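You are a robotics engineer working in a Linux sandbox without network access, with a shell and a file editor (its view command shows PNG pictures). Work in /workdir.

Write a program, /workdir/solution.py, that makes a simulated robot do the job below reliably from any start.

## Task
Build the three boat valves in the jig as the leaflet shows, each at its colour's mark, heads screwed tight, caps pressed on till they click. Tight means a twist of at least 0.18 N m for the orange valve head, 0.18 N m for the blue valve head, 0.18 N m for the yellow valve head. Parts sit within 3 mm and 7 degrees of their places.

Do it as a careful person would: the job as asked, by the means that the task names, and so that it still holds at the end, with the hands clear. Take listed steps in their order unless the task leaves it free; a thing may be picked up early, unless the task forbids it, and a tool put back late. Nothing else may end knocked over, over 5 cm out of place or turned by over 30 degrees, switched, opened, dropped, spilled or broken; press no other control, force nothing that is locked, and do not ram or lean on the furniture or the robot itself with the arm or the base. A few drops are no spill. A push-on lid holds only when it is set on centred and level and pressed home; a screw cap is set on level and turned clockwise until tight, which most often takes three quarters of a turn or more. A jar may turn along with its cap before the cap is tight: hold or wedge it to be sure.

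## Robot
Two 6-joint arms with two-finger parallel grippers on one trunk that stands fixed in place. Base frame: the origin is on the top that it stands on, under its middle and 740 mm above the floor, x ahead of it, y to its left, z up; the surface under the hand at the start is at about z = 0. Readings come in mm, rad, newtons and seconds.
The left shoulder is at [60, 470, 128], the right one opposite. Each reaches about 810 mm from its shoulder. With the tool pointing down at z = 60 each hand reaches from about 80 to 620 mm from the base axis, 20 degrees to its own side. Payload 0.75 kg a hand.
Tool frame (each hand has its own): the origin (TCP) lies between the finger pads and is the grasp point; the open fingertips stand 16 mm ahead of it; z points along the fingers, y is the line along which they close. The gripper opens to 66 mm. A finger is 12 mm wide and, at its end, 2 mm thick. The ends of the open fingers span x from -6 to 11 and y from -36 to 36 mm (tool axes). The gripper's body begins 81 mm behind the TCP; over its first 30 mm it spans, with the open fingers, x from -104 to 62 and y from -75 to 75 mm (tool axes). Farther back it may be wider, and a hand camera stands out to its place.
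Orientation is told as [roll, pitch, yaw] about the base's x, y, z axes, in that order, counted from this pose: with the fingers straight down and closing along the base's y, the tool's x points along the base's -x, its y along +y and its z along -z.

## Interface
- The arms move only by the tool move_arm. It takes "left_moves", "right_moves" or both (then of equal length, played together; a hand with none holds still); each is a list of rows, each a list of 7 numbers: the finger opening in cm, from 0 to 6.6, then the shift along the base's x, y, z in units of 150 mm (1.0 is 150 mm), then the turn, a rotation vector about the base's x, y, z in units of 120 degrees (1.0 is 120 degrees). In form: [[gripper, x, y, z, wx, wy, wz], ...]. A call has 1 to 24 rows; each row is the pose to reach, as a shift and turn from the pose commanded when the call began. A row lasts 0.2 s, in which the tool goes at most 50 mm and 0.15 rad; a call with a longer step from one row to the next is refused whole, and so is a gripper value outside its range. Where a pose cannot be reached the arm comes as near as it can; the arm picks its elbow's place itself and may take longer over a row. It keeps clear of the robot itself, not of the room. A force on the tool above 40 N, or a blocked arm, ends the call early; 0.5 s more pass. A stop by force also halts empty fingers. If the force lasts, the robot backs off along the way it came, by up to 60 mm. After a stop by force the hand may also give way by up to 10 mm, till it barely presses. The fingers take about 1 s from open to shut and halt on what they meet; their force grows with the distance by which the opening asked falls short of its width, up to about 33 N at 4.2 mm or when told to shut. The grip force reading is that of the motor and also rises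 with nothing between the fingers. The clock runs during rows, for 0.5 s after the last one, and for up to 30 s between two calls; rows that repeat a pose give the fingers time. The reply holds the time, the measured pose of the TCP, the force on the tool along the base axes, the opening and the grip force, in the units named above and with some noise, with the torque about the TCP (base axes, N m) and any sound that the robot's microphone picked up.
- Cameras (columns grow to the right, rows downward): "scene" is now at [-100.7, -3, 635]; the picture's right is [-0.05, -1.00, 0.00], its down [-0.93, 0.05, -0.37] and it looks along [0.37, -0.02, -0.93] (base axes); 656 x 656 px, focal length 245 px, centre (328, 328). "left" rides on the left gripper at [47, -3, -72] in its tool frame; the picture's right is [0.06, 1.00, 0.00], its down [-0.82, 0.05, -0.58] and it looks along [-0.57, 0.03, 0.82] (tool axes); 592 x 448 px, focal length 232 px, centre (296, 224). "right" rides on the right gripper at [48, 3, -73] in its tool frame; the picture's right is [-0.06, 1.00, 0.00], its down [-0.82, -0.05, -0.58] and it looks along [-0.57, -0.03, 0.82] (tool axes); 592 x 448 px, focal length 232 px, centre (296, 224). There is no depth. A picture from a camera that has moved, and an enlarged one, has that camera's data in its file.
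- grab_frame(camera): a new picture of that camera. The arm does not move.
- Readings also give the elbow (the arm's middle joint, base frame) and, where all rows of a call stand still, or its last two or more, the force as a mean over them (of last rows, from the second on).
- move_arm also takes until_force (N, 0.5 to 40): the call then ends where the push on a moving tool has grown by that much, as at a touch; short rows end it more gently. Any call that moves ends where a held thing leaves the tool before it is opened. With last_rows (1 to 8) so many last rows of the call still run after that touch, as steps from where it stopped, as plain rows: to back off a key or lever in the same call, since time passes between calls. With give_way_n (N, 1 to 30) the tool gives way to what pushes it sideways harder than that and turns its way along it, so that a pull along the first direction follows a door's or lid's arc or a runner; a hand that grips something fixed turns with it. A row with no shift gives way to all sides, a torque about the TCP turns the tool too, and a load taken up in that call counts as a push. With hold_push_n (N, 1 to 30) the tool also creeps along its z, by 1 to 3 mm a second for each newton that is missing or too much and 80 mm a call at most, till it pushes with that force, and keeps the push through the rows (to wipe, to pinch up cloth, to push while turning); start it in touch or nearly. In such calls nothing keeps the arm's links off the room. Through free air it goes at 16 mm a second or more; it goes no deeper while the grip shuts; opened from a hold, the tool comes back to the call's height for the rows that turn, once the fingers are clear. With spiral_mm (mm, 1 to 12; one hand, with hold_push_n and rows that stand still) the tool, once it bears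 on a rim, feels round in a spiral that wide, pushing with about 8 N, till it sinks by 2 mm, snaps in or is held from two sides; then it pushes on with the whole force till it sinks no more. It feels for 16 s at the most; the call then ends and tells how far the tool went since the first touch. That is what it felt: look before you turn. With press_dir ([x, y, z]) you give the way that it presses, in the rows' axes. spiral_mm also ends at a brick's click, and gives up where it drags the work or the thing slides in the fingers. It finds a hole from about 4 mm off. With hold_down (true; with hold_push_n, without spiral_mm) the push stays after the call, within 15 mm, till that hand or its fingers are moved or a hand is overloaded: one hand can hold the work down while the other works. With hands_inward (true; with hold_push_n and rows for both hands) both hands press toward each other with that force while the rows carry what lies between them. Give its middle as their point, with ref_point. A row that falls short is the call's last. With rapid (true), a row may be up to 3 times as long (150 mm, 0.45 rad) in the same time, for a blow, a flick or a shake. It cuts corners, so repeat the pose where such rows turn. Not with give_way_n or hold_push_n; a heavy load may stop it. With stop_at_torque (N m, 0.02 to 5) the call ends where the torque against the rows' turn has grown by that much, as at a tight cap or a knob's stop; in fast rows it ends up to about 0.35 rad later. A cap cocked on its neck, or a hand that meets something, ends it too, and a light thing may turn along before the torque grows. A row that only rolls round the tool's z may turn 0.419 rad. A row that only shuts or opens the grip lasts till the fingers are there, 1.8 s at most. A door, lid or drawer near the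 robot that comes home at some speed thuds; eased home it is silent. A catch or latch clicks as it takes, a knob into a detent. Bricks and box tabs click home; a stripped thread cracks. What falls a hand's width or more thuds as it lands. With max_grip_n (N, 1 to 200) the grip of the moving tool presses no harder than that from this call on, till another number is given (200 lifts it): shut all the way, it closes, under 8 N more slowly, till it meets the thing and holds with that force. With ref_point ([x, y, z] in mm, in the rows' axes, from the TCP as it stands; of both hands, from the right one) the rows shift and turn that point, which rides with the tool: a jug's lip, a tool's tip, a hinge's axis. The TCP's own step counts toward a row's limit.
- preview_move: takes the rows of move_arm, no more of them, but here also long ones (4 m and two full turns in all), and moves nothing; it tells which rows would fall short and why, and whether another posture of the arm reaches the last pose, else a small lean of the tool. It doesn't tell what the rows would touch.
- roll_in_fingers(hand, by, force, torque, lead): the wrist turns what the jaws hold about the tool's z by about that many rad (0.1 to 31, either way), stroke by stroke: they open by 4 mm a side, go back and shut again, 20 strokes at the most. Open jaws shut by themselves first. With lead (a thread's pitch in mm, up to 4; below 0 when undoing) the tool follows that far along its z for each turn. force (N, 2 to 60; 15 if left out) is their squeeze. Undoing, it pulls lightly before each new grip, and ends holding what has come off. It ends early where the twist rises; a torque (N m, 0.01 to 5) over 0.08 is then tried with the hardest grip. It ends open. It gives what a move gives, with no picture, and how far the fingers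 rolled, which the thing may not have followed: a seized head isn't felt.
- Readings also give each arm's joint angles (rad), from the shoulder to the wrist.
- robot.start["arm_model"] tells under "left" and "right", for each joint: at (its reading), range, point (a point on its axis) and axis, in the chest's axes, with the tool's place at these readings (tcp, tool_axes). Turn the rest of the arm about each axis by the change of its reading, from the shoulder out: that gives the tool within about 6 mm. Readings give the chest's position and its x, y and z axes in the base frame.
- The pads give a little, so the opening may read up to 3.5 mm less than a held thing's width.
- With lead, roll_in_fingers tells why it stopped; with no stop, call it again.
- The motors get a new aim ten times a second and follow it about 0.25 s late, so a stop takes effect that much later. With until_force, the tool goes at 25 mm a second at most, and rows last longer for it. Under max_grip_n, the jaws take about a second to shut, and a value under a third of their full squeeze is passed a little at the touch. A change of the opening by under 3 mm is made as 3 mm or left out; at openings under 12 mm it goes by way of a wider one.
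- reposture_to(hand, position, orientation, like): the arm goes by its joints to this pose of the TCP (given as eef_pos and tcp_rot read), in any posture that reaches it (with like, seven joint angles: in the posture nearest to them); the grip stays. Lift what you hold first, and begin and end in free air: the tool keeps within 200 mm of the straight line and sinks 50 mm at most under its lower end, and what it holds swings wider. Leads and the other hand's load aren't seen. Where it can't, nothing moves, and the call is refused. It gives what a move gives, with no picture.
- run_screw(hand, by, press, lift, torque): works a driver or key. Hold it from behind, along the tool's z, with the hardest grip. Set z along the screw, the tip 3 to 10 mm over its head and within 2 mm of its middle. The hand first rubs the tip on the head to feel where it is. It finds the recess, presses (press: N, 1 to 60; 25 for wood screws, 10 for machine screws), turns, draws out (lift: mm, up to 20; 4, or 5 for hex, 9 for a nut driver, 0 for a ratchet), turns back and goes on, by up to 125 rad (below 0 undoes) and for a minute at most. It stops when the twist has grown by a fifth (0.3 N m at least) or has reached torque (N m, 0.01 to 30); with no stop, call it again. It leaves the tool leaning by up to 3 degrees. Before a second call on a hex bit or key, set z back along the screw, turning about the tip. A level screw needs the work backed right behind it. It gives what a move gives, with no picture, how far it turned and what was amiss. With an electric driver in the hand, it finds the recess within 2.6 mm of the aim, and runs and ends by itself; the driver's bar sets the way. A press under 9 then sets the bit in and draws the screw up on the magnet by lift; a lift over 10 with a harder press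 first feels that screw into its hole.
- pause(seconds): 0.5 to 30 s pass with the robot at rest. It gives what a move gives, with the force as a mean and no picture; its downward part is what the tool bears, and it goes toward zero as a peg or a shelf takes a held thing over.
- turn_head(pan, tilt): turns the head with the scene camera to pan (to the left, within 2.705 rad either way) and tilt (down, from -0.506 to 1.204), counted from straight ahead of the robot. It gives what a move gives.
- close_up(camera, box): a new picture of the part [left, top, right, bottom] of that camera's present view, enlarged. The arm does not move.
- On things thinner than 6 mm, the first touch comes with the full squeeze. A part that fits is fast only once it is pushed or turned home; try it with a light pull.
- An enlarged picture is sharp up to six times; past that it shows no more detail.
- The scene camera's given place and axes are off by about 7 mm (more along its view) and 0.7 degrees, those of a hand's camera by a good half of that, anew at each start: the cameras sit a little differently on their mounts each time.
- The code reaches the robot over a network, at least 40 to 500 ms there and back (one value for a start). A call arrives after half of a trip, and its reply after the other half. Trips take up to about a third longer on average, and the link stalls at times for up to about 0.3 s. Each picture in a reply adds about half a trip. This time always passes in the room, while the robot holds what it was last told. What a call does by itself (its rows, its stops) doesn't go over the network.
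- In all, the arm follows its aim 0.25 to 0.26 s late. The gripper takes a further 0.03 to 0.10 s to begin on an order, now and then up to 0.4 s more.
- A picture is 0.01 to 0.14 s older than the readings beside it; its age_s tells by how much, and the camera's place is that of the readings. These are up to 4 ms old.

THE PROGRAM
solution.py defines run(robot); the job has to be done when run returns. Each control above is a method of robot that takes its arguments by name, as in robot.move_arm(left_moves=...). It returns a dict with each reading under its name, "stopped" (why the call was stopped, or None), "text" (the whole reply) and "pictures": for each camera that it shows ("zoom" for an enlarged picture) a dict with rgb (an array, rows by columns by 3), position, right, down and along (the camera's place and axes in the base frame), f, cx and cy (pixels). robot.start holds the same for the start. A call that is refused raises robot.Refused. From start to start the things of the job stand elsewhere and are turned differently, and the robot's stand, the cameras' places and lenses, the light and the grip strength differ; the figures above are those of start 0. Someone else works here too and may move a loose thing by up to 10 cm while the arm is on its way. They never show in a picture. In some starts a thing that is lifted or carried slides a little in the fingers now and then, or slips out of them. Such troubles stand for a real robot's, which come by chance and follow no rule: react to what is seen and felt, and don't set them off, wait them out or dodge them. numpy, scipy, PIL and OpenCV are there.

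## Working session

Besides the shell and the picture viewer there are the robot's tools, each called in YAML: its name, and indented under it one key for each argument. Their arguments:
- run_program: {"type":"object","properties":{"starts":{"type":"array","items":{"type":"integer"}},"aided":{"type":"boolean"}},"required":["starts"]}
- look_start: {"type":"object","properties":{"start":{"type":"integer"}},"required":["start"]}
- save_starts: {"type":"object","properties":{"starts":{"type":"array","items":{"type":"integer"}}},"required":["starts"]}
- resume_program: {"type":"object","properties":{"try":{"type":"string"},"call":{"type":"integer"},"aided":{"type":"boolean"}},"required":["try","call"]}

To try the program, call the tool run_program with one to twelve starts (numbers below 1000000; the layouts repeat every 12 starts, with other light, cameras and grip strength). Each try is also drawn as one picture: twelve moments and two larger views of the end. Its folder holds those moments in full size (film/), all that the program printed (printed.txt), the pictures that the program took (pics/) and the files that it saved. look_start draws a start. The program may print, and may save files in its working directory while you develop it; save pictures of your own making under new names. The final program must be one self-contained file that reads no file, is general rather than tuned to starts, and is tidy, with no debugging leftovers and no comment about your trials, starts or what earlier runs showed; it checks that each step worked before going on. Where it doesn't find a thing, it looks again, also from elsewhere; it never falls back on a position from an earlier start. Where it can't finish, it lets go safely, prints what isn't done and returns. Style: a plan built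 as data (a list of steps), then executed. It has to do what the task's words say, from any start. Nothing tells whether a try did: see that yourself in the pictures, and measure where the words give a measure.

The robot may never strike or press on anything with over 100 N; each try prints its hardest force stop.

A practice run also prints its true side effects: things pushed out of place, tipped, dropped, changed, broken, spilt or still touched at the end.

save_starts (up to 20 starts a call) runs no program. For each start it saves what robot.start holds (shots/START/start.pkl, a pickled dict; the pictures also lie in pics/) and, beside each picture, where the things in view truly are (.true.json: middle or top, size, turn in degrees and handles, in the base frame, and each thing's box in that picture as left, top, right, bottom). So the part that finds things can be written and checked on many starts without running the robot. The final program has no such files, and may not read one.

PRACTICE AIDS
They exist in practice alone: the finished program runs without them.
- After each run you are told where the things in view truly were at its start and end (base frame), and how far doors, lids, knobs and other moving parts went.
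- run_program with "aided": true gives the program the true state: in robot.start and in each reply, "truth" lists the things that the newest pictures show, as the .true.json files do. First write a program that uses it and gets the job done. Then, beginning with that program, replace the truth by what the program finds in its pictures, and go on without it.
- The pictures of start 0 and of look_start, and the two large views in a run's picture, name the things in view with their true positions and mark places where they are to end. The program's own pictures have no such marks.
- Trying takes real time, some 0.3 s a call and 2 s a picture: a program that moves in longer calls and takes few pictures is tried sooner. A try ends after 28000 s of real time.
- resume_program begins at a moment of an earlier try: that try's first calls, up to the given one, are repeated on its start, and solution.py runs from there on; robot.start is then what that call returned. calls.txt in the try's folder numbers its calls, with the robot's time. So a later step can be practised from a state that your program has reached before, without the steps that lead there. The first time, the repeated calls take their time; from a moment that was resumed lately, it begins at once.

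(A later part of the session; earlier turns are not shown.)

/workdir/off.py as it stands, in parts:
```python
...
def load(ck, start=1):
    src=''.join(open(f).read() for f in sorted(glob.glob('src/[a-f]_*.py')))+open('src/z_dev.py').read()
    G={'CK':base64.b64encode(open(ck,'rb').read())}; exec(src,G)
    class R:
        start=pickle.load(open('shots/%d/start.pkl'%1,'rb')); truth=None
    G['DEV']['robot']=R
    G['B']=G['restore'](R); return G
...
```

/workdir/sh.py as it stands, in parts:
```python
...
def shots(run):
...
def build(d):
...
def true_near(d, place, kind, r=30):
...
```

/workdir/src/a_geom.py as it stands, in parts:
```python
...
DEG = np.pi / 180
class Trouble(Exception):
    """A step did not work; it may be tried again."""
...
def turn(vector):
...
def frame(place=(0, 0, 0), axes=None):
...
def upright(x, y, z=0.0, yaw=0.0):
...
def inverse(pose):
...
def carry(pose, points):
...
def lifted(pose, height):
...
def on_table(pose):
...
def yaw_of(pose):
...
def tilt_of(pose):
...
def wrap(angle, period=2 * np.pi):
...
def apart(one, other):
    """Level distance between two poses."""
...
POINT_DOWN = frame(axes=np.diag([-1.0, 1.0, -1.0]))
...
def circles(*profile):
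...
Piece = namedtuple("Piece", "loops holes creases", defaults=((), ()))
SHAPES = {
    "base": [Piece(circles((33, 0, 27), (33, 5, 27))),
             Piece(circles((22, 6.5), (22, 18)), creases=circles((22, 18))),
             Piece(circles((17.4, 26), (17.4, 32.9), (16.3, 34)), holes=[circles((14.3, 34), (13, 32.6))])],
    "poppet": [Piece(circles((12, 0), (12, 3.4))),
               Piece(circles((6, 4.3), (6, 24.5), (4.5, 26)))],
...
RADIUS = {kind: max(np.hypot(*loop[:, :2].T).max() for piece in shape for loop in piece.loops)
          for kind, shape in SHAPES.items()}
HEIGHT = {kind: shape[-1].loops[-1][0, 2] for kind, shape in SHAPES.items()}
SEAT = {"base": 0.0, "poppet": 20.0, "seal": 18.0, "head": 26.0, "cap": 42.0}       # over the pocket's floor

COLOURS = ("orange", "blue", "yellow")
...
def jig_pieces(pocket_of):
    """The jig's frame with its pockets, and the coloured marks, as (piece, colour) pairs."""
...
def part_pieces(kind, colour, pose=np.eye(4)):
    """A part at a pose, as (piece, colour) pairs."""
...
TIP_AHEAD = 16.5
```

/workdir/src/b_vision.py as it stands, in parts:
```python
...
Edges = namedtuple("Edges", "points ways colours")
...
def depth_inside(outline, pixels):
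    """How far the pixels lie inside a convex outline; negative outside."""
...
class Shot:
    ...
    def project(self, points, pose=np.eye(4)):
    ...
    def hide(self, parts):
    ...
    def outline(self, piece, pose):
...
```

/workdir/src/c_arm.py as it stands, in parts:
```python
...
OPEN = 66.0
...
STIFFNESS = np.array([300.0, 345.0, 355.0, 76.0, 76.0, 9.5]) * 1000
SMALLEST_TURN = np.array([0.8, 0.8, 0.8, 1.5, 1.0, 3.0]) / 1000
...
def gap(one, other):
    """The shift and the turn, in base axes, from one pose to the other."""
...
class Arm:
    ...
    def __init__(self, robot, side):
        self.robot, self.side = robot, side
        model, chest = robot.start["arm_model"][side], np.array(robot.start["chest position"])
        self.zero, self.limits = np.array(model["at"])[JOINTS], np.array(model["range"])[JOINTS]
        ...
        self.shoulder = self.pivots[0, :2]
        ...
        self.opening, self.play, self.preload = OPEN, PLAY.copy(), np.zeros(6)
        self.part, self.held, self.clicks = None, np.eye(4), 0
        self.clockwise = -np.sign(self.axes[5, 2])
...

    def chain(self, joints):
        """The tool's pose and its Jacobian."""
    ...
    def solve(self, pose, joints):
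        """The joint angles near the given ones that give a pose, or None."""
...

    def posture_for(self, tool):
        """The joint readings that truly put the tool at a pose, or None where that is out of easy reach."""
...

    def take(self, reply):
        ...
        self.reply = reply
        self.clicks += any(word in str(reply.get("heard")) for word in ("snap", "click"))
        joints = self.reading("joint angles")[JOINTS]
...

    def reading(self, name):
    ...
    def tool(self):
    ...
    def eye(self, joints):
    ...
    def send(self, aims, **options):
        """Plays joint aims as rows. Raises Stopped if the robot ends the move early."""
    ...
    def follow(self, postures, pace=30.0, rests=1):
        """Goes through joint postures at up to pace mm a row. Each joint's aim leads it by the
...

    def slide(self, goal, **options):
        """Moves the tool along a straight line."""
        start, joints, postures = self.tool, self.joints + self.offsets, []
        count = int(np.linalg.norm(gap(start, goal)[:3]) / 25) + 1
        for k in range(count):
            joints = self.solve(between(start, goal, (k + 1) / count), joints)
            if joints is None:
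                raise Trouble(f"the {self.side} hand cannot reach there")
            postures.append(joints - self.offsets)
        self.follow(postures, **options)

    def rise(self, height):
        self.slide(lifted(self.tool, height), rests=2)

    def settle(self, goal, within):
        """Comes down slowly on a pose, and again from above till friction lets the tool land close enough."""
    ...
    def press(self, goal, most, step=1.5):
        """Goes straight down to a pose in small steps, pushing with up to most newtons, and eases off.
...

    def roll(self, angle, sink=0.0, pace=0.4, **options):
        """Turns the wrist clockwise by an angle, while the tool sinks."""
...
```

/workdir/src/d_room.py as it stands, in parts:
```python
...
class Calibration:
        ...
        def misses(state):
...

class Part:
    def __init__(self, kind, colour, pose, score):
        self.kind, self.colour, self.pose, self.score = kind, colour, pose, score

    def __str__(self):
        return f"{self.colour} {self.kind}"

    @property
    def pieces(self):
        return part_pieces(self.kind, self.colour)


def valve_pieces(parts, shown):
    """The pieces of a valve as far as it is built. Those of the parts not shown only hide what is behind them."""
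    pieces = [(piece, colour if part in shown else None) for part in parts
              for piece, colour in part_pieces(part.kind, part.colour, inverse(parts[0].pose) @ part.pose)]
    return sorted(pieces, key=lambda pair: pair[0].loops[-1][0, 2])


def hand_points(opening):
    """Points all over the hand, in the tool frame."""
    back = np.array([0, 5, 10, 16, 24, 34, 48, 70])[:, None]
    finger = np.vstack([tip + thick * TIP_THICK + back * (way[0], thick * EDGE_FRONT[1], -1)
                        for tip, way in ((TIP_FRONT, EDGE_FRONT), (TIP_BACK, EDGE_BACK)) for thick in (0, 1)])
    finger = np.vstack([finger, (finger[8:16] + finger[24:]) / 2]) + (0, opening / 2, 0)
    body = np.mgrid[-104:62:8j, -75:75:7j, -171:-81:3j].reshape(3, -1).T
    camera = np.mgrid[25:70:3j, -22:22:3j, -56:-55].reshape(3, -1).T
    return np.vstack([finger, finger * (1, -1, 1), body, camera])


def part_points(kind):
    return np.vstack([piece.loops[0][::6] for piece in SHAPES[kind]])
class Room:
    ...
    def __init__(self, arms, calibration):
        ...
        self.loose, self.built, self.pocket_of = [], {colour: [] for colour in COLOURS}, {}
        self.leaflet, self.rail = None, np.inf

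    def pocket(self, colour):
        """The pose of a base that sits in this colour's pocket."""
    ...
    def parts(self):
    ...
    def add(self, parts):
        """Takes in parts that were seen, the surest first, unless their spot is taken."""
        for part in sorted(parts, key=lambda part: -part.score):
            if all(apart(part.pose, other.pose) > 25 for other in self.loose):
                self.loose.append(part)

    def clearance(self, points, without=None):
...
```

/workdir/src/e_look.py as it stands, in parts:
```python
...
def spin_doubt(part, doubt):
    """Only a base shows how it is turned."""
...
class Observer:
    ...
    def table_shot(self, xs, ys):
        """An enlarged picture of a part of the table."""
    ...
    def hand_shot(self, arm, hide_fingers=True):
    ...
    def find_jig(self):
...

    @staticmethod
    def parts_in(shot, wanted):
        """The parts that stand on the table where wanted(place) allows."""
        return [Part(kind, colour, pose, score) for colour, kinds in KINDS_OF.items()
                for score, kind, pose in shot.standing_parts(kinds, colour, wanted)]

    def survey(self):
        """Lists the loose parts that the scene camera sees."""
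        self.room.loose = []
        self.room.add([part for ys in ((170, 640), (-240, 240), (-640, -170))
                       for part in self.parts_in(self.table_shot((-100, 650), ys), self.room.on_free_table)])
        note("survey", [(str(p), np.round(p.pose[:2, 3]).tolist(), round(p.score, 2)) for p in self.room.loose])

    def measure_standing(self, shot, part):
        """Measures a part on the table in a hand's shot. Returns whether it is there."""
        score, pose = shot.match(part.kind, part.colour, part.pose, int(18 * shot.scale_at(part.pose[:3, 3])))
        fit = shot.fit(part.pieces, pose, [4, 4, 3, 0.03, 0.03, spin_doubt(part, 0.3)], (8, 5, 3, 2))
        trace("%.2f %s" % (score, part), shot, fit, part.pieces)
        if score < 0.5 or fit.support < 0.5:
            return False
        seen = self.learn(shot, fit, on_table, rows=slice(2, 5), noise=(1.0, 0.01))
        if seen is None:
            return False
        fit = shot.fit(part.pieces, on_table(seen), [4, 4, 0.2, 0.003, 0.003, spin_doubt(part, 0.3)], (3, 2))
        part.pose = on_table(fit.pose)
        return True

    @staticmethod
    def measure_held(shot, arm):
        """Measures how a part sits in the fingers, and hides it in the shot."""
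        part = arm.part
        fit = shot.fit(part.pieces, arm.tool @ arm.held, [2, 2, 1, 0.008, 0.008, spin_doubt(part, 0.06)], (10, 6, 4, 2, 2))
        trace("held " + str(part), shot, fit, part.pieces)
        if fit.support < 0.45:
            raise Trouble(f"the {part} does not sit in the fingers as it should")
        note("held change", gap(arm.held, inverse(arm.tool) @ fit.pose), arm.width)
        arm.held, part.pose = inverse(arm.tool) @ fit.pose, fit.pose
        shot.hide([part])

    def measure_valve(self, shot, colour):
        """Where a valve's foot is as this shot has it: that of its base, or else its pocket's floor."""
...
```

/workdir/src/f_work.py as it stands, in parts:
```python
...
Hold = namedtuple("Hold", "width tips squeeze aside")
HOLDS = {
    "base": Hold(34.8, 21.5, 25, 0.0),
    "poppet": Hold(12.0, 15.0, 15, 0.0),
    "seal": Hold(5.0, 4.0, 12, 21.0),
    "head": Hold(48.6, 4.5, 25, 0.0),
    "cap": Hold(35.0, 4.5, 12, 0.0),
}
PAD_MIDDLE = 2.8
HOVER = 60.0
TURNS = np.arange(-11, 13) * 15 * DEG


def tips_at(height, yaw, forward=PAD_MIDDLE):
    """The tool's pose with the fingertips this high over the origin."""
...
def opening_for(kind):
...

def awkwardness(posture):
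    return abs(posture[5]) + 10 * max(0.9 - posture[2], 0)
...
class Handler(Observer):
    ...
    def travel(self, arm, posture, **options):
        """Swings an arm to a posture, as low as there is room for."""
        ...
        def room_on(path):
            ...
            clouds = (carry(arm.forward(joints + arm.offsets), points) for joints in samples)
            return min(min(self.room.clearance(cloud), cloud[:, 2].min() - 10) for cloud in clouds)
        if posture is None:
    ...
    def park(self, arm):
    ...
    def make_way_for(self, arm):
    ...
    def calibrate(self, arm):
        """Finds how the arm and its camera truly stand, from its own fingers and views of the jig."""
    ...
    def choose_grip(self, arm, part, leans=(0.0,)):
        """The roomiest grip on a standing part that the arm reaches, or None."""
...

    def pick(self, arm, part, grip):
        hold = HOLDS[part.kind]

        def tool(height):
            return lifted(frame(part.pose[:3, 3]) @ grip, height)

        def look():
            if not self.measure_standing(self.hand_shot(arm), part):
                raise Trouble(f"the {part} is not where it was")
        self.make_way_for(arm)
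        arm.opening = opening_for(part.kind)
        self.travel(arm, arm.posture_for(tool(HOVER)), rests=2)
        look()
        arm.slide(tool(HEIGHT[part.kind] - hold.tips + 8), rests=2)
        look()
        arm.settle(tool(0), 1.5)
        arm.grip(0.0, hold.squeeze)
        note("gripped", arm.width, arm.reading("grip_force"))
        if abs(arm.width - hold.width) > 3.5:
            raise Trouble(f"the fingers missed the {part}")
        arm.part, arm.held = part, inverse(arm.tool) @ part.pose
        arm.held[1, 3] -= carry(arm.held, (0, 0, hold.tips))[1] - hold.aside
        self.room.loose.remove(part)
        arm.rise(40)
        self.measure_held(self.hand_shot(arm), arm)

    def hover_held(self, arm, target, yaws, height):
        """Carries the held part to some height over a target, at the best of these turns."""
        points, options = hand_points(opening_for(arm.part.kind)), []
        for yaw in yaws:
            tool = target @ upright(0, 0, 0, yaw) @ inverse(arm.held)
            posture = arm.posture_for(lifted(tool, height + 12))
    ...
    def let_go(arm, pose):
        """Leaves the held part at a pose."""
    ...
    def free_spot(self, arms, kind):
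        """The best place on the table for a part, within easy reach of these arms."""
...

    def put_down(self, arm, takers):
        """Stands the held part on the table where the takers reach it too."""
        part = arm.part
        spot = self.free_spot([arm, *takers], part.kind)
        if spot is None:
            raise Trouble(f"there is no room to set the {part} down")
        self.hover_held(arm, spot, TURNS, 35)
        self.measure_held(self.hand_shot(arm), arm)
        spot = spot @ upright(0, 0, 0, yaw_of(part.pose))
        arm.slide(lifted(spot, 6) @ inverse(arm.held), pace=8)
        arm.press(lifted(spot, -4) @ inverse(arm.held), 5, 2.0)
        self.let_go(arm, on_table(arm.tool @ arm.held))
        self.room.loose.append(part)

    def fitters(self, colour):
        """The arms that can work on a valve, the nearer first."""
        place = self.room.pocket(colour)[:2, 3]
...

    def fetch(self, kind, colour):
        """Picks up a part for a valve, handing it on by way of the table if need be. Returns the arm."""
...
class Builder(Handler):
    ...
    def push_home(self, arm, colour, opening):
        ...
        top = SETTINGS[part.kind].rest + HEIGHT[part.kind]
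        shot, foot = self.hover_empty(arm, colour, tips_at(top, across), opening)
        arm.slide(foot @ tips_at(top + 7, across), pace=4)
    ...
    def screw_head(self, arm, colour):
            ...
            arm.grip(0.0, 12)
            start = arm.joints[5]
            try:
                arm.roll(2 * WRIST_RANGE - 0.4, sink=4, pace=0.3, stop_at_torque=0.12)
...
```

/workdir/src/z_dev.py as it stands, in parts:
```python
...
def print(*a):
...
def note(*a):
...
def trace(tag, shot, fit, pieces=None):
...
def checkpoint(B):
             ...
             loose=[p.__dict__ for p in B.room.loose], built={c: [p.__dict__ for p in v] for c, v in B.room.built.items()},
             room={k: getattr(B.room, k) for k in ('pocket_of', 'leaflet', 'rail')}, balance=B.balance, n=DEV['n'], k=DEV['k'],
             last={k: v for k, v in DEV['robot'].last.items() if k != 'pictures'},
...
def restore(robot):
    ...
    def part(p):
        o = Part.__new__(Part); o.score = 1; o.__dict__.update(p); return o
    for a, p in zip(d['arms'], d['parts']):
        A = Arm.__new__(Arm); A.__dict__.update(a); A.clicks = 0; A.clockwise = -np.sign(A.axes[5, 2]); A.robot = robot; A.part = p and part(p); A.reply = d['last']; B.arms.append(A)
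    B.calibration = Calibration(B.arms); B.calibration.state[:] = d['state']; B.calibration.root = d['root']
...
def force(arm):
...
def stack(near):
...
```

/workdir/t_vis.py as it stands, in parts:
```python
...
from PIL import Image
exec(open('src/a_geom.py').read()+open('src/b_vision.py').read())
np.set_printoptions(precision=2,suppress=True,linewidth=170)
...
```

View /workdir/pics/m.png

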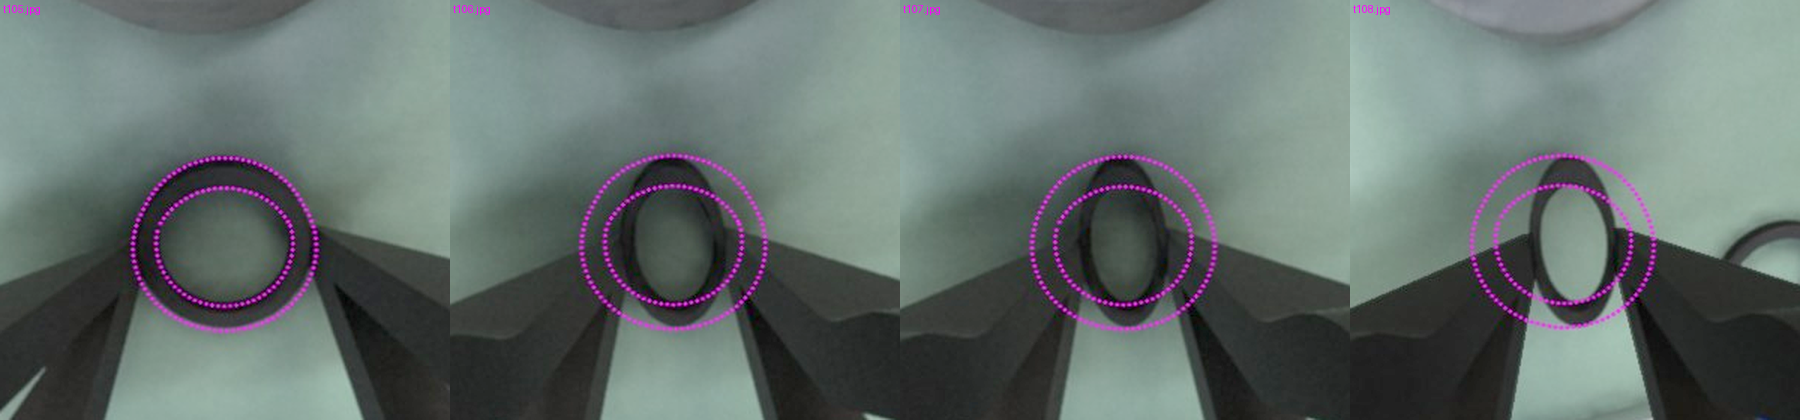

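```bash
cd /workdir && cp -r src old/src_020 && python3 - <<'E'
import re
def sub(path, old, new):
    s = open(path).read(); assert s.count(old) == 1, (path, old[:60], s.count(old)); open(path, 'w').write(s.replace(old, new))
def between(path, a, b, new):
    s = open(path).read(); i = s.index(a); j = s.index(b, i) if b else len(s); open(path, 'w').write(s[:i] + new + s[j:])

between('src/c_arm.py', '    def settle(', '    def roll(', '''    def press(self, goal, most, step=1.5, till_click=False):
        """Goes straight down to a pose in small steps, pushing with up to most newtons, and eases off.
        The aim leads the joints by as much as the push bends them, so the tool does not drift.
        Returns the height that is left."""
        def posture_at(height):
            return self.posture_near(lifted(goal, height), self.joints)
        lag, push, moving, stalls = self.aim - self.joints, 0.0, 1.0, 0
        left = self.tool[2, 3] - goal[2, 3]
        track = []  # dev
        while left > 0.4 and push < most and (not self.clicked if till_click else left > 2 or stalls < 3):
            stride = min(step, left) if push < 1.5 else step
            posture = posture_at(left - moving * stride)
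            if push < 1.5:
                way = posture - self.joints
                preload = np.where(np.abs(way) > SMALLEST_TURN, np.sign(way) * self.play, self.preload)
                lag, self.preload = lag + 0.6 * (preload - self.preload), preload
            down = -self.chain(self.joints)[1][2]
            give = down @ (down / STIFFNESS)
            aim = posture + lag + down / STIFFNESS * (push + (1 - moving) * stride / give)
            self.send([(self.aim + aim) / 2, aim, aim])
            sunk = left - (self.tool[2, 3] - goal[2, 3])
            left, push, moving = left - sunk, max(push + (stride - sunk) / give, 0), np.clip(sunk / stride, 0, 1)
            lag += 0.4 * (posture_at(left) - self.joints)
            stalls = stalls + 1 if moving < 0.25 else 0
            track.append("%.1f/%.0f/%.1f" % (left, push, apart(goal, self.tool)))  # dev
        note("press", *track, force(self))
        if push > 2:
            self.send([self.joints + lag] * 2)
        return left

    def land(self, goal, within):
        """Comes down slowly on a pose, and again from above till friction lets the tool land close enough.
        Returns the height that is left."""
        for attempt in range(5):
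            if attempt:
                self.rise(10)
            self.slide(lifted(goal, 6), pace=4)
            left = self.press(goal, 8)
            if apart(self.tool, goal) < within * (1 + 0.15 * attempt) and left > -1.5:
                break
        return left

''')
between('src/c_arm.py', '    def slide(', '    def rise(', '''    def slide(self, goal, **options):
        """Moves the tool along a straight line."""
        start, postures = self.tool, [self.joints]
        count = int(np.linalg.norm(gap(start, goal)[:3]) / 25) + 1
        for k in range(count):
            postures.append(self.posture_near(between(start, goal, (k + 1) / count), postures[-1]))
        self.follow(postures[1:], **options)

''')
sub('src/c_arm.py', '''    def posture_for(self, tool):''', '''    def posture_near(self, tool, joints):
        """The joint readings near the given ones that truly put the tool at a pose."""
        found = self.solve(tool, joints + self.offsets)
        if found is None:
            raise Trouble(f"the {self.side} hand cannot reach there")
        return found - self.offsets

    def posture_for(self, tool):''')
sub('src/c_arm.py', 'self.part, self.held, self.clicks = None, np.eye(4), 0', 'self.part, self.held, self.clicked = None, np.eye(4), False')
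sub('src/c_arm.py', 'self.clicks += any(', 'self.clicked |= any(')
sub('src/z_dev.py', 'A.clicks = 0;', 'A.clicked = False;')
sub('src/z_dev.py', "o.score = 1;", "o.score = 1; o.seated = p['kind'] != 'seal' or p['pose'][2, 3] < 35;")
sub('src/z_dev.py', "('pocket_of', 'leaflet', 'rail')", "('pocket_of', 'leaflet', 'rail', 'misses')")

# ---- room
between('src/d_room.py', 'class Part:', 'def hand_points', '''class Part:
    """A part, and how well it matched its picture. On a valve, seated tells that it was seen in its final place."""

    def __init__(self, kind, colour, pose, score):
        self.kind, self.colour, self.pose, self.score, self.seated = kind, colour, pose, score, False

    def __str__(self):
        return f"{self.colour} {self.kind}"

    @property
    def pieces(self):
        return part_pieces(self.kind, self.colour)


def valve_pieces(parts):
    """The pieces of a valve as far as it is built. A part that has play, or is not yet seated,
    only hides what may lie behind it."""
    pieces = parts[0].pieces
    for part in parts[1:]:
        seat = SEAT[part.kind]
        if part.kind == "poppet":
            pieces.append((Piece(circles((7, NECK_TOP), (7, seat + HEIGHT["poppet"]))), None))
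        elif part.seated:
            pieces += part_pieces(part.kind, part.colour, frame((0, 0, seat)))
        else:
            radius = RADIUS[part.kind] + 2
            pieces.append((Piece(circles((radius, seat), (radius, ENTRY[part.kind] + HEIGHT[part.kind]))), None))
    return sorted(pieces, key=lambda pair: pair[0].loops[-1][0, 2])


''')
sub('src/d_room.py', "        self.leaflet, self.rail = None, np.inf\n", "        self.leaflet, self.rail, self.misses = None, np.inf, []\n")
sub('src/d_room.py', '''        """Takes in parts that were seen, the surest first, unless their spot is taken."""
        for part in sorted(parts, key=lambda part: -part.score):
''', '''        """Takes in parts that were seen, the surest first, unless their spot is taken.
        What a hand has looked for there in vain is less sure."""
        for part in sorted(parts, key=lambda part: -part.score):
            part.score -= 0.2 * sum(apart(part.pose, miss) < 12 for miss in self.misses)
''')
sub('src/a_geom.py', '''SEAT = {"base": 0.0, "poppet": 20.0, "seal": 18.0, "head": 26.0, "cap": 42.0}       # over the pocket's floor
''', '''NECK_TOP = HEIGHT["base"]

# Heights of a part's underside over the pocket's floor: where it first meets the jig or the valve,
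# where it rests when it is set on, and where it ends.
ENTRY = {"base": 7.0, "poppet": 34.0, "seal": 34.0, "head": 34.0, "cap": 54.0}
REST = {"base": 0.0, "poppet": 20.0, "seal": 32.0, "head": 32.0, "cap": 43.0}
SEAT = {"base": 0.0, "poppet": 20.0, "seal": 18.0, "head": 26.0, "cap": 42.0}
''')

# ---- looking
between('src/e_look.py', '    @staticmethod\n    def measure_held', None, '''    @staticmethod
    def measure_held(shot, arm):
        """Measures how a part sits in the fingers, and hides it in the shot.
        Returns how far it is from where it was taken to be."""
        part, before = arm.part, arm.held
        fit = shot.fit(part.pieces, arm.tool @ arm.held, [2, 2, 0.7, 0.008, 0.008, spin_doubt(part, 0.06)], (10, 6, 4, 2, 2))
        trace("held " + str(part), shot, fit, part.pieces)
        note("held change", gap(arm.held, inverse(arm.tool) @ fit.pose), arm.width)
        if fit.support < 0.45:
            return np.inf
        arm.held, part.pose = inverse(arm.tool) @ fit.pose, fit.pose
        shot.hide([part])
        return np.linalg.norm(gap(before, arm.held)[:3])

    def measure_valve(self, shot, colour):
        """Where a valve's foot is as this shot has it: that of its base, or else its pocket's floor."""
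        built, clear = self.room.built[colour], shot.clear.copy()
        shot.hide(self.room.parts)
        fit = shot.fit(jig_pieces(self.room.pocket_of), self.calibration.jig, [4, 4, 2, 0.005, 0.005, 0.01], (10, 8, 5, 3, 2))
        trace("jig", shot, fit)
        shot.clear = clear
        if fit.support < 0.5 or fit.count < 40:
            raise Trouble("the jig is not to be seen")
        foot = fit.pose @ inverse(self.calibration.jig) @ self.room.pocket(colour)
        note("jig off", gap(self.room.pocket(colour), foot))
        if not built:
            return foot
        pieces = valve_pieces(built)
        fit = shot.fit(pieces, foot, [1.5, 1.5, 0.1, 0.002, 0.002, 0.04], (6, 4, 3, 2))
        trace(colour + " base", shot, fit, pieces)
        note("base off", gap(foot, fit.pose))
        if fit.support < 0.45:
            raise Trouble(f"the {colour} valve does not look as it should")
        return fit.pose

    def measure_top(self, shot, colour, foot):
        """How the newest part sits on its valve, as a pose over the foot, or None if it is not there."""
        part = self.room.built[colour][-1]
        neck, fits = shot.outline(SHAPES["base"][-1], foot), []
        starts = [(height, 0, 0) for height in np.arange(SEAT[part.kind], ENTRY[part.kind] + 1, 4)]
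        if part.kind == "seal":
            starts += [(REST["seal"] - 17 * tilt, tilt, way) for tilt in (0.14, 0.3) for way in np.arange(6) * 60 * DEG]
        for height, tilt, way in starts:
            pose = guess = foot @ frame((0, 0, height), turn((tilt * np.sin(way), -tilt * np.cos(way), 0)))
            sway = 0.15 if part.kind == "seal" else 0.03
            for reaches in ((5, 3), (3, 2)):
                edges = shot.edges(part.pieces, pose)
                seen = carry(inverse(foot) @ pose, edges.points)[:, 2] > NECK_TOP - 1
                seen |= depth_inside(neck, shot.project(edges.points, pose)) < -2.5
                fit = shot.fit(Edges(*(rows[seen] for rows in edges)), guess, [0.5, 0.5, 4, sway, sway, 1e-3], reaches, pose)
                pose = fit.pose
            fits.append(fit)
        fit = max(fits, key=lambda fit: fit.support * min(fit.count, 90))
        trace("top " + str(part), shot, fit, part.pieces)
        note("top", (inverse(foot) @ fit.pose)[:3, 3], stack(foot[:3, 3]))
        return inverse(foot) @ fit.pose if fit.support > 0.45 else None
''')
E
cat > t_top.py <<'E'
from sh import *
for run in sys.argv[1:]:
  for d in shots(run):
    if d['part']: continue
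    for colour, built in d['built'].items():
        foot0 = d['jig'] @ upright(0, d['pocket_of'][colour], 13)
        if len(built) < 2 or apart(d['tool'], foot0) > 30 or not true_near(d, foot0[:3, 3], 'base', 5): continue
        shot, B = build(d); P = B.room.built[colour]
        for p in P: p.seated = p is not P[-1]
        try: foot = B.measure_valve(shot, colour)
        except Trouble as t: print(d['n'], t); continue
        fits = []
        import sh
        sh.trace = lambda tag, s, f, p=None: fits.append(f)
        top = B.measure_top(shot, colour, foot); t = true_near(d, foot[:3, 3], P[-1].kind); f = fits[-1]; top = inverse(foot) @ f.pose
        print(d['n'], colour, P[-1].kind, 'sup %.2f n %d' % (f.support, f.count), top[:3, 3], 'tilt %.1f' % (tilt_of(top) / DEG), 'true', t and (t['centre'][2] - HEIGHT[P[-1].kind] / 2 - 13, t['tilt']))
E
python3 t_top.py 020_start2 020_start0
```

```text
210 the orange valve does not look as it should
265 blue poppet sup 0.93 n 14 [ 0.06 -0.17 21.48] tilt 0.7 true (np.float64(20.0), 0)
329 yellow poppet sup 1.00 n 14 [-0.23 -0.04 20.66] tilt 1.0 true (np.float64(20.0), 0)
473 blue seal sup 0.92 n 93 [-0.88 -0.87 31.04] tilt 0.9 true (np.float64(32.0), 4)
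476 blue seal sup 0.90 n 96 [-0.41 -0.62 31.86] tilt 6.0 true (np.float64(32.0), 4)
504 blue seal sup 0.82 n 89 [-0.26  0.15 17.04] tilt 3.6 true (np.float64(18.0), 0)
530 yellow seal sup 0.99 n 84 [-1.38 -0.25 29.87] tilt 8.3 true (np.float64(30.0), 8)
533 yellow seal sup 0.87 n 106 [-1.68 -0.12 30.12] tilt 10.4 true (np.float64(30.0), 8)
542 yellow seal sup 0.80 n 104 [-1.59 -0.01 30.32] tilt 12.0 true (np.float64(30.0), 8)
570 yellow seal sup 0.86 n 88 [-0.4   0.11 26.4 ] tilt 22.2 true (np.float64(26.0), 21)
600 blue head sup 0.88 n 146 [-0.67  0.32 32.72] tilt 0.3 true (np.float64(32.0), 0)
603 blue head sup 0.78 n 167 [-0.75  0.29 32.73] tilt 0.7 true (np.float64(32.0), 0)
647 blue head sup 0.85 n 151 [-0.23  0.48 26.7 ] tilt 1.1 true (np.float64(26.0), 0)
823 yellow head sup 0.81 n 155 [-0.57  0.2  33.7 ] tilt 3.4 true (np.float64(33.0), 4)
826 yellow head sup 0.78 n 165 [-0.68  0.25 33.31] tilt 3.6 true (np.float64(33.0), 4)
922 yellow head sup 0.78 n 142 [-0.15 -0.53 25.3 ] tilt 0.5 true (np.float64(26.0), 0)
953 blue cap sup 0.95 n 73 [ 0.54  0.23 43.23] tilt 0.4 true (np.float64(43.0), 0)
956 blue cap sup 0.84 n 56 [ 0.17  0.2  42.92] tilt 0.7 true (np.float64(43.0), 0)
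969 blue cap sup 0.85 n 53 [-0.54  0.4  42.36] tilt 1.0 true (np.float64(43.0), 0)
997 yellow cap sup 0.97 n 69 [-0.15  0.21 42.98] tilt 0.3 true (np.float64(43.0), 0)
1000 yellow cap sup 0.98 n 53 [-0.48  0.12 42.77] tilt 0.9 true (np.float64(43.0), 0)
1010 yellow cap sup 0.89 n 55 [-0.35 -0.01 42.68] tilt 0.6 true (np.float64(43.0), 0)
```

```bash
cd /workdir && cat > ed.py <<'E'
def sub(path, old, new):
    s = open(path).read(); assert s.count(old) == 1, (path, old[:60], s.count(old)); open(path, 'w').write(s.replace(old, new))
def between(path, a, b, new):
    s = open(path).read(); assert s.count(a) == 1, (path, a, s.count(a)); i = s.index(a); j = s.index(b, i) if b else len(s); open(path, 'w').write(s[:i] + new + s[j:])
E
python3 - <<'E'
from ed import *
sub('src/e_look.py', '''                seen = carry(inverse(foot) @ pose, edges.points)[:, 2] > NECK_TOP - 1
''', '''                x, y, z = carry(inverse(foot) @ pose, edges.points).T
                seen = (z > NECK_TOP - 1) | (np.hypot(x, y) < 8)
''')
F = 'src/f_work.py'
between(F, 'HOLDS = {', 'PAD_MIDDLE = ', '''HOLDS = {
    "base": Hold(34.8, 21.5, 25, 0.0),
    "poppet": Hold(12.0, 18.0, 15, 0.0),
    "seal": Hold(5.0, 4.0, 15, 21.0),
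    "head": Hold(48.6, 3.5, 25, 0.0),
    "cap": Hold(35.0, 4.0, 12, 0.0),
}
''')
sub(F, 'cloud[:, 2].min() - 10) for cloud in clouds)', 'cloud[:, 2].min() - 28) for cloud in clouds)')
between(F, '    def pick(self', '    def hover_held', '''    def pick(self, arm, part, grip):
        hold = HOLDS[part.kind]

        def tool(height):
            return lifted(frame(part.pose[:3, 3]) @ grip, height)

        def look():
            if not self.measure_standing(self.hand_shot(arm), part):
                self.room.misses.append(part.pose)
                raise Trouble(f"the {part} is not where it was")
        self.make_way_for(arm)
        arm.opening = opening_for(part.kind)
        self.travel(arm, arm.posture_for(tool(HOVER)), rests=2)
        look()
        arm.slide(tool(max(HEIGHT[part.kind] - hold.tips + 8, 16)), rests=2)
        look()
        if arm.land(tool(0), 1.8) > 2.5:
            raise Trouble(f"the fingers do not get round the {part}")
        arm.grip(0.0, hold.squeeze)
        note("gripped", arm.width, arm.reading("grip_force"))
        arm.held = inverse(arm.tool) @ part.pose
        arm.held[1, 3] -= carry(arm.held, (0, 0, hold.tips))[1] - hold.aside
        arm.part = part
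        if not holds_on(arm) or self.measure_held(self.hand_shot(arm), arm) > 6:
            arm.part = None
            raise Trouble(f"the fingers missed the {part}")
        note("tips", carry(inverse(arm.held), (PAD_MIDDLE, 0, TIP_AHEAD)))
        self.room.loose.remove(part)
        arm.rise(48)

''')
sub(F, '''def awkwardness(posture):''', '''def holds_on(arm):
    return arm.part is not None and abs(arm.width - HOLDS[arm.part.kind].width) < 3.5


def awkwardness(posture):''')
between(F, '    def put_down(self', '    def fitters', '''    def put_down(self, arm, takers):
        """Stands the held part on the table where the takers reach it too."""
        part, shot = arm.part, self.table_shot((-100, 650), (-420, 420))
        shot.hide([Part(part.kind, part.colour, arm.tool @ arm.held, 1)])
        self.room.add(self.parts_in(shot, self.room.on_free_table))
        spot = self.free_spot([arm, *takers], part.kind)
        if spot is None:
            raise Trouble(f"there is no room to set the {part} down")
        self.hover_held(arm, spot, TURNS, 35)
        spot = spot @ upright(0, 0, 0, yaw_of(arm.tool @ arm.held))
        arm.slide(lifted(spot, 9) @ inverse(arm.held), pace=6)
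        arm.press(lifted(spot, -4) @ inverse(arm.held), 5, 2.0)
        self.let_go(arm, on_table(arm.tool @ arm.held))
        self.room.loose.append(part)

''')
between(F, '    def fetch(self', None, '''    def look_around(self):
        """Looks over the table from many sides, with the arms in ever other places. Yields after each look."""
        for bearing in (0.0, 0.7, -0.7, 1.4, -1.4):
            for arm in self.arms:
                angle = -np.sign(arm.shoulder[1]) * bearing
                posture = arm.posture_for(upright(*arm.shoulder, 210, angle) @ frame((300, 0, 0)) @ POINT_DOWN)
                if posture is not None:
                    self.make_way_for(arm)
                    self.travel(arm, posture, rests=3)
                    self.room.add(self.parts_in(self.hand_shot(arm), self.room.on_free_table))
                    self.survey(afresh=False)
                    yield

    def candidates(self, kind, colour):
        """The loose parts that may serve for a valve. Searches while there is no likely one."""
        def known():
            return [part for part in self.room.loose if part.kind == kind and part.colour in (colour, "white", "black")]

        def likely():
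            return [part for part in known() if part.score > LIKELY[kind]]
        if not likely():
            for _ in self.look_around():
                if likely():
                    break
        if not known():
            raise Trouble(f"no {kind} for the {colour} valve is to be seen")
        return likely() or [max(known(), key=lambda part: part.score)]

    def fetch(self, kind, colour):
        """Picks up a part for a valve, handing it on by way of the table if need be. Returns the arm."""
        fitters = self.fitters(colour)
        parts = sorted(self.candidates(kind, colour), key=lambda part: np.linalg.norm(part.pose[:2, 3] - fitters[0].shoulder))
        for arms, leans in ((fitters, [0.0]), (self.arms, [0.0]), (self.arms, np.arange(5, 36, 5) * DEG)):
            for part, arm in ((part, arm) for part in parts for arm in arms):
                grip = self.choose_grip(arm, part, leans)
                if grip is not None:
                    self.pick(arm, part, grip)
                    if arms is fitters:
                        return arm
                    self.put_down(arm, [] if arm in fitters else fitters[:1])
                    return self.fetch(kind, colour)
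        raise Trouble(f"the {parts[0]} cannot be reached")


# ------------------------------------------------------------------ building

# How exactly a part has to be lined up, the steps in which it goes down, and the push that sets it on.
Setting = namedtuple("Setting", "within step push")
SETTINGS = {
    "base": Setting(1.2, 2.0, 7),
    "poppet": Setting(1.1, 2.5, 6),
    "seal": Setting(0.7, 1.2, 5),
    "head": Setting(0.7, 1.0, 6),
    "cap": Setting(1.2, 2.5, 7),
}
HOME_PUSH = 32.0
THREAD_PITCH = 3.0
TWIST = 0.3
WRIST_RANGE = 2.6


class Builder(Handler):
    """The steps of the leaflet."""

    def set_on(self, arm, colour, fussy):
        """Sets the held part on its valve, or a base into its pocket. When fussy, it will not
        do so with a part that has slid in the fingers."""
        part, kind = arm.part, arm.part.kind
        self.hover_held(arm, lifted(self.room.pocket(colour), ENTRY[kind]), [0, np.pi] if kind == "base" else TURNS, 16)
        shot = self.hand_shot(arm)
        if self.measure_held(shot, arm) > (1.2 if fussy else 5):
            raise Trouble(f"the {part} has slid in the fingers")
        foot = self.measure_valve(shot, colour)
        spin = yaw_of(inverse(foot) @ part.pose)
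        foot = foot @ upright(0, 0, 0, spin - wrap(spin, np.pi) if kind == "base" else spin)

        def tool(height):
            return foot @ frame((0, 0, height)) @ inverse(arm.held)
        arm.land(tool(ENTRY[kind] + 2), SETTINGS[kind].within)
        arm.clicked = False
        left = arm.press(tool(REST[kind] - 1), SETTINGS[kind].push, SETTINGS[kind].step)
        note("set", part, left)
        if left > 3.5:
            raise Trouble(f"the {part} does not go into place")
        self.let_go(arm, lifted(self.room.pocket(colour), REST[kind]))
        self.room.built[colour].append(part)
        part.seated = kind == "cap" and arm.clicked

    def hover_empty(self, arm, colour, tool, opening):
        """Brings the empty hand to 20 mm over a pose that is given from a valve's foot."""
        self.make_way_for(arm)
        arm.opening = opening
        goal = frame(self.room.pocket(colour)[:3, 3]) @ tool
        if apart(arm.tool, goal) > 40:
            self.travel(arm, arm.posture_for(lifted(goal, 34)))
        else:
            arm.follow([arm.posture_for(lifted(goal, 30))])
        arm.slide(lifted(goal, 20), rests=2)

    def inspect(self, arm, colour):
        """Looks at a valve from where the hand is, and from another side before its newest part is given up.
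        Returns the valve's foot and that part's pose over it, both in the base frame's axes."""
        built = self.room.built[colour]
        for attempt in range(3):
            if attempt:
                top = ENTRY[built[-1].kind] + HEIGHT[built[-1].kind]
                self.hover_empty(arm, colour, tips_at(top, self.across(arm, colour) + 2 * attempt - 3), 50)
            shot = self.hand_shot(arm)
            try:
                foot = self.measure_valve(shot, colour)
            except Trouble:
                continue
            top = self.measure_top(shot, colour, foot) if len(built) > 1 else np.eye(4)
            if top is not None:
                level = foot @ upright(0, 0, 0, -yaw_of(foot))
                top = inverse(level) @ foot @ top
                built[-1].pose = frame(self.room.pocket(colour)[:3, 3]) @ top
                return level, top
        raise Trouble(f"the {built.pop()} is not where it was set")

    def across(self, arm, colour):
        """The turn at which the fingers stand in line with the arm's reach, over a valve."""
        return np.arctan2(*(self.room.pocket(colour)[:2, 3] - arm.shoulder)[::-1]) - arm.clockwise * np.pi / 2

    def check_seat(self, arm, colour):
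        part = self.room.built[colour][-1]
        if self.inspect(arm, colour)[1][2, 3] > SEAT[part.kind] + 6:
            raise Trouble(f"the {part} has not dropped into place")
        part.seated = True

    def seat_seal(self, arm, colour):
        """Presses the seal down the neck with both fingertips, along its slant if it hangs askew."""
        seal, yaw = self.room.built[colour][-1], self.across(arm, colour)
        for _ in range(8):
            self.hover_empty(arm, colour, tips_at(REST["seal"] + HEIGHT["seal"], yaw), 39.0)
            foot, ring = self.inspect(arm, colour)
            seal.seated = ring[2, 3] < SEAT["seal"] + 2.2 and tilt_of(ring) < 8 * DEG
            if seal.seated:
                return
            *aside, top = carry(ring, (0, 0, HEIGHT["seal"]))
            twist = wrap(np.arctan2(-aside[0], aside[1]) - yaw, np.pi)
            note("seal", np.array(aside), top, twist / DEG)
            if np.hypot(*aside) > 1.4 and abs(twist) > 30 * DEG:
                yaw = self.across(arm, colour) + wrap(yaw + twist - self.across(arm, colour), np.pi)
                continue
            foot = foot @ frame((*np.multiply(aside, 0.45), 0))
            arm.land(foot @ tips_at(top + 21 * tilt_of(ring) + 2, yaw), 0.8)
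            left = arm.press(foot @ tips_at(SEAT["seal"] + HEIGHT["seal"] - 1, yaw), HOME_PUSH)
            note("pushed", seal, left, arm.clicked)
            arm.rise(35)
        raise Trouble(f"the {colour} valve's seal does not go down")

    def press_cap(self, arm, colour):
        """Presses on the cap with both fingertips till it clicks."""
        cap, yaw = self.room.built[colour][-1], self.across(arm, colour)
        self.hover_empty(arm, colour, tips_at(REST["cap"] + HEIGHT["cap"], yaw), 14.0)
        foot, lid = self.inspect(arm, colour)
        if cap.seated:
            return
        foot = foot @ frame((*lid[:2, 3], 0))
        arm.slide(foot @ tips_at(lid[2, 3] + HEIGHT["cap"] + 7, yaw), pace=4)
        arm.clicked = False
        left = arm.press(foot @ tips_at(SEAT["cap"] + HEIGHT["cap"] - 4, yaw), HOME_PUSH, 2.0, till_click=True)
        note("pushed", cap, left, arm.clicked)
        arm.rise(25)
        cap.seated = arm.clicked
        if not cap.seated:
            raise Trouble(f"the {cap} does not click")

    def screw_head(self, arm, colour):
        """Turns the head clockwise, stroke by stroke, till it is tight."""
        head, tips, idle = self.room.built[colour][-1], HOLDS["head"].tips, []
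        start = arm.joints[5]
        self.hover_empty(arm, colour, tips_at(REST["head"] + tips + 10, self.across(arm, colour), 0), opening_for("head"))
        for _ in range(8):
            arm.roll(-WRIST_RANGE - arm.clockwise * arm.joints[5])
            foot, top = self.inspect(arm, colour)
            arm.land(foot @ tips_at(max(top[2, 3], SEAT["head"]) + tips, yaw_of(arm.tool), 0), 1.2)
            arm.grip(0.0, 12)
            start = arm.joints[5]  # dev
            try:
                arm.roll(2 * WRIST_RANGE - 0.4, sink=4, pace=0.3, stop_at_torque=0.12)
                idle.append(arm.reading("torque")[2])
                tight = False
            except Stopped:
                tight = apart(arm.tool, foot) < 3 and self.tighten(arm, np.median(idle) if idle else 0.07)
            note("stroke", abs(arm.joints[5] - start), arm.tool[:3, 3] - foot[:3, 3], arm.reading("torque"), force(arm))
            arm.grip(opening_for("head"))
            arm.rise(25)
            if tight:
                head.seated = self.inspect(arm, colour)[1][2, 3] < SEAT["head"] + 2.5
                if head.seated:
                    return
        raise Trouble(f"the {head} does not screw down tight")

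    @staticmethod
    def tighten(arm, idle):
        """Winds the wrist up against the head with the hardest grip. Returns whether the twist was reached."""
        arm.grip(0.0)
        width, twist = arm.width, 0.0
        for _ in range(18):
            arm.roll(0.02)
            note("tighten %.3f %.2f %.2f %.1f" % (arm.aim[5] - arm.joints[5], arm.reading("torque")[2], idle, arm.width))
            twist = arm.reading("torque")[2] - idle
            if twist > TWIST or arm.width < width - 0.8:
                break
        arm.roll(-abs(arm.aim[5] - arm.joints[5]))
        return twist > TWIST

    def prepare(self):
        for arm in self.arms:
            self.park(arm)
        self.find_jig()
        self.survey()
        for arm in self.arms:
            self.calibrate(arm)
        self.survey()

    def clear_hands(self):
        """Frees the hands and takes them out of the way."""
        for arm in self.arms:
            if holds_on(arm):
                arm.rise(20)
                self.put_down(arm, [])
            elif arm.tool[2, 3] < 150:
                arm.part = None
                arm.grip(min(arm.width + 8, OPEN))
                arm.rise(40)
            arm.part = None
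            self.park(arm)

    def carry_out(self, step):
        """Does one step of the plan, trying again after trouble. Returns whether it is done."""
        built = self.room.built[step.colour]
        for attempt in range(6):
            checkpoint(self)
            try:
                if attempt:
                    self.clear_hands()
                    self.survey()
                arm = self.fitters(step.colour)[0]
                if step.kind not in [part.kind for part in built]:
                    arm = self.fetch(step.kind, step.colour)
                    self.set_on(arm, step.colour, fussy=attempt < 3)
                step.finish(self, arm, step.colour)
                return True
            except Trouble as trouble:
                print(f"{step.colour} {step.kind}: {trouble}")
        return False


Step = namedtuple("Step", "kind colour finish")
PLAN = [Step(kind, colour, finish)
        for kind, finish in (("base", Builder.check_seat), ("poppet", Builder.check_seat), ("seal", Builder.seat_seal),
                             ("head", Builder.screw_head), ("cap", Builder.press_cap))
        for colour in COLOURS]
''')
sub(F, "        start = arm.joints[5]\n        self.hover_empty", "        self.hover_empty")
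sub(F, "HOVER = 60.0\n", "HOVER = 60.0\nLIKELY = {\"base\": 0.7, \"poppet\": 0.7, \"seal\": 0.6, \"head\": 0.7, \"cap\": 0.7}\n")
sub('src/e_look.py', '''    def survey(self):
        """Lists the loose parts that the scene camera sees."""
        self.room.loose = []
''', '''    def survey(self, afresh=True):
        """Lists the loose parts that the scene camera sees."""
        if afresh:
            self.room.loose = []
''')
E
for r in 020_start0 020_start2; do grep survey runs/$r/notes.txt | sed -n 2p | sed -e "s/'//g; s/\.0\([],]\)/\1/g"; done; grep -n "def t_\|print" t_vis.py | head
```

```text
[43] survey [(yellow base, [326, 291], 0.95), (orange base, [389, 182], 0.94), (blue head, [99, -225], 0.94), (blue base, [274, 76], 0.93), (yellow head, [419, -342], 0.93), (white poppet, [176, 322], 0.92), (orange head, [376, -229], 0.92), (blue cap, [366, -411], 0.91), (white poppet, [361, -112], 0.9), (orange cap, [188, -410], 0.89), (yellow cap, [288, -438], 0.89), (white poppet, [543, 214], 0.88), (black seal, [185, -95], 0.78), (black seal, [463, 326], 0.72), (black seal, [450, 26], 0.7)]
[43] survey [(white poppet, [140, 133], 0.96), (blue head, [191, -182], 0.95), (orange head, [411, -149], 0.94), (yellow head, [420, -251], 0.93), (white poppet, [395, 414], 0.93), (white poppet, [230, 325], 0.92), (blue base, [382, -41], 0.92), (orange base, [379, 276], 0.92), (yellow cap, [166, -334], 0.9), (blue cap, [589, -303], 0.89), (orange cap, [361, -397], 0.89), (yellow base, [356, 78], 0.84), (black seal, [89, -34], 0.77), (black seal, [201, 262], 0.71), (black seal, [198, 481], 0.69), (white poppet, [-107, -574], 0.63)]
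4:np.set_printoptions(precision=2,suppress=True,linewidth=170)
21:    print(i,s.balance,msg,'min score %.2f'%min(sc),'miss',miss,'extra',[(round(f[0],2),f[1],f[2],f[3][:2,3]) for f in F],'%.1fs'%(time.time()-t0))
24:        f=sh.fit(finger_edges(66),tool,[6,6,6,.006,.006,.006],(24,16,8,4,2)); print('     ',side,sh.balance,change_of(inverse(tool)@f.pose)[:3],'%.2f'%f.support,end='')
25:    print()
```

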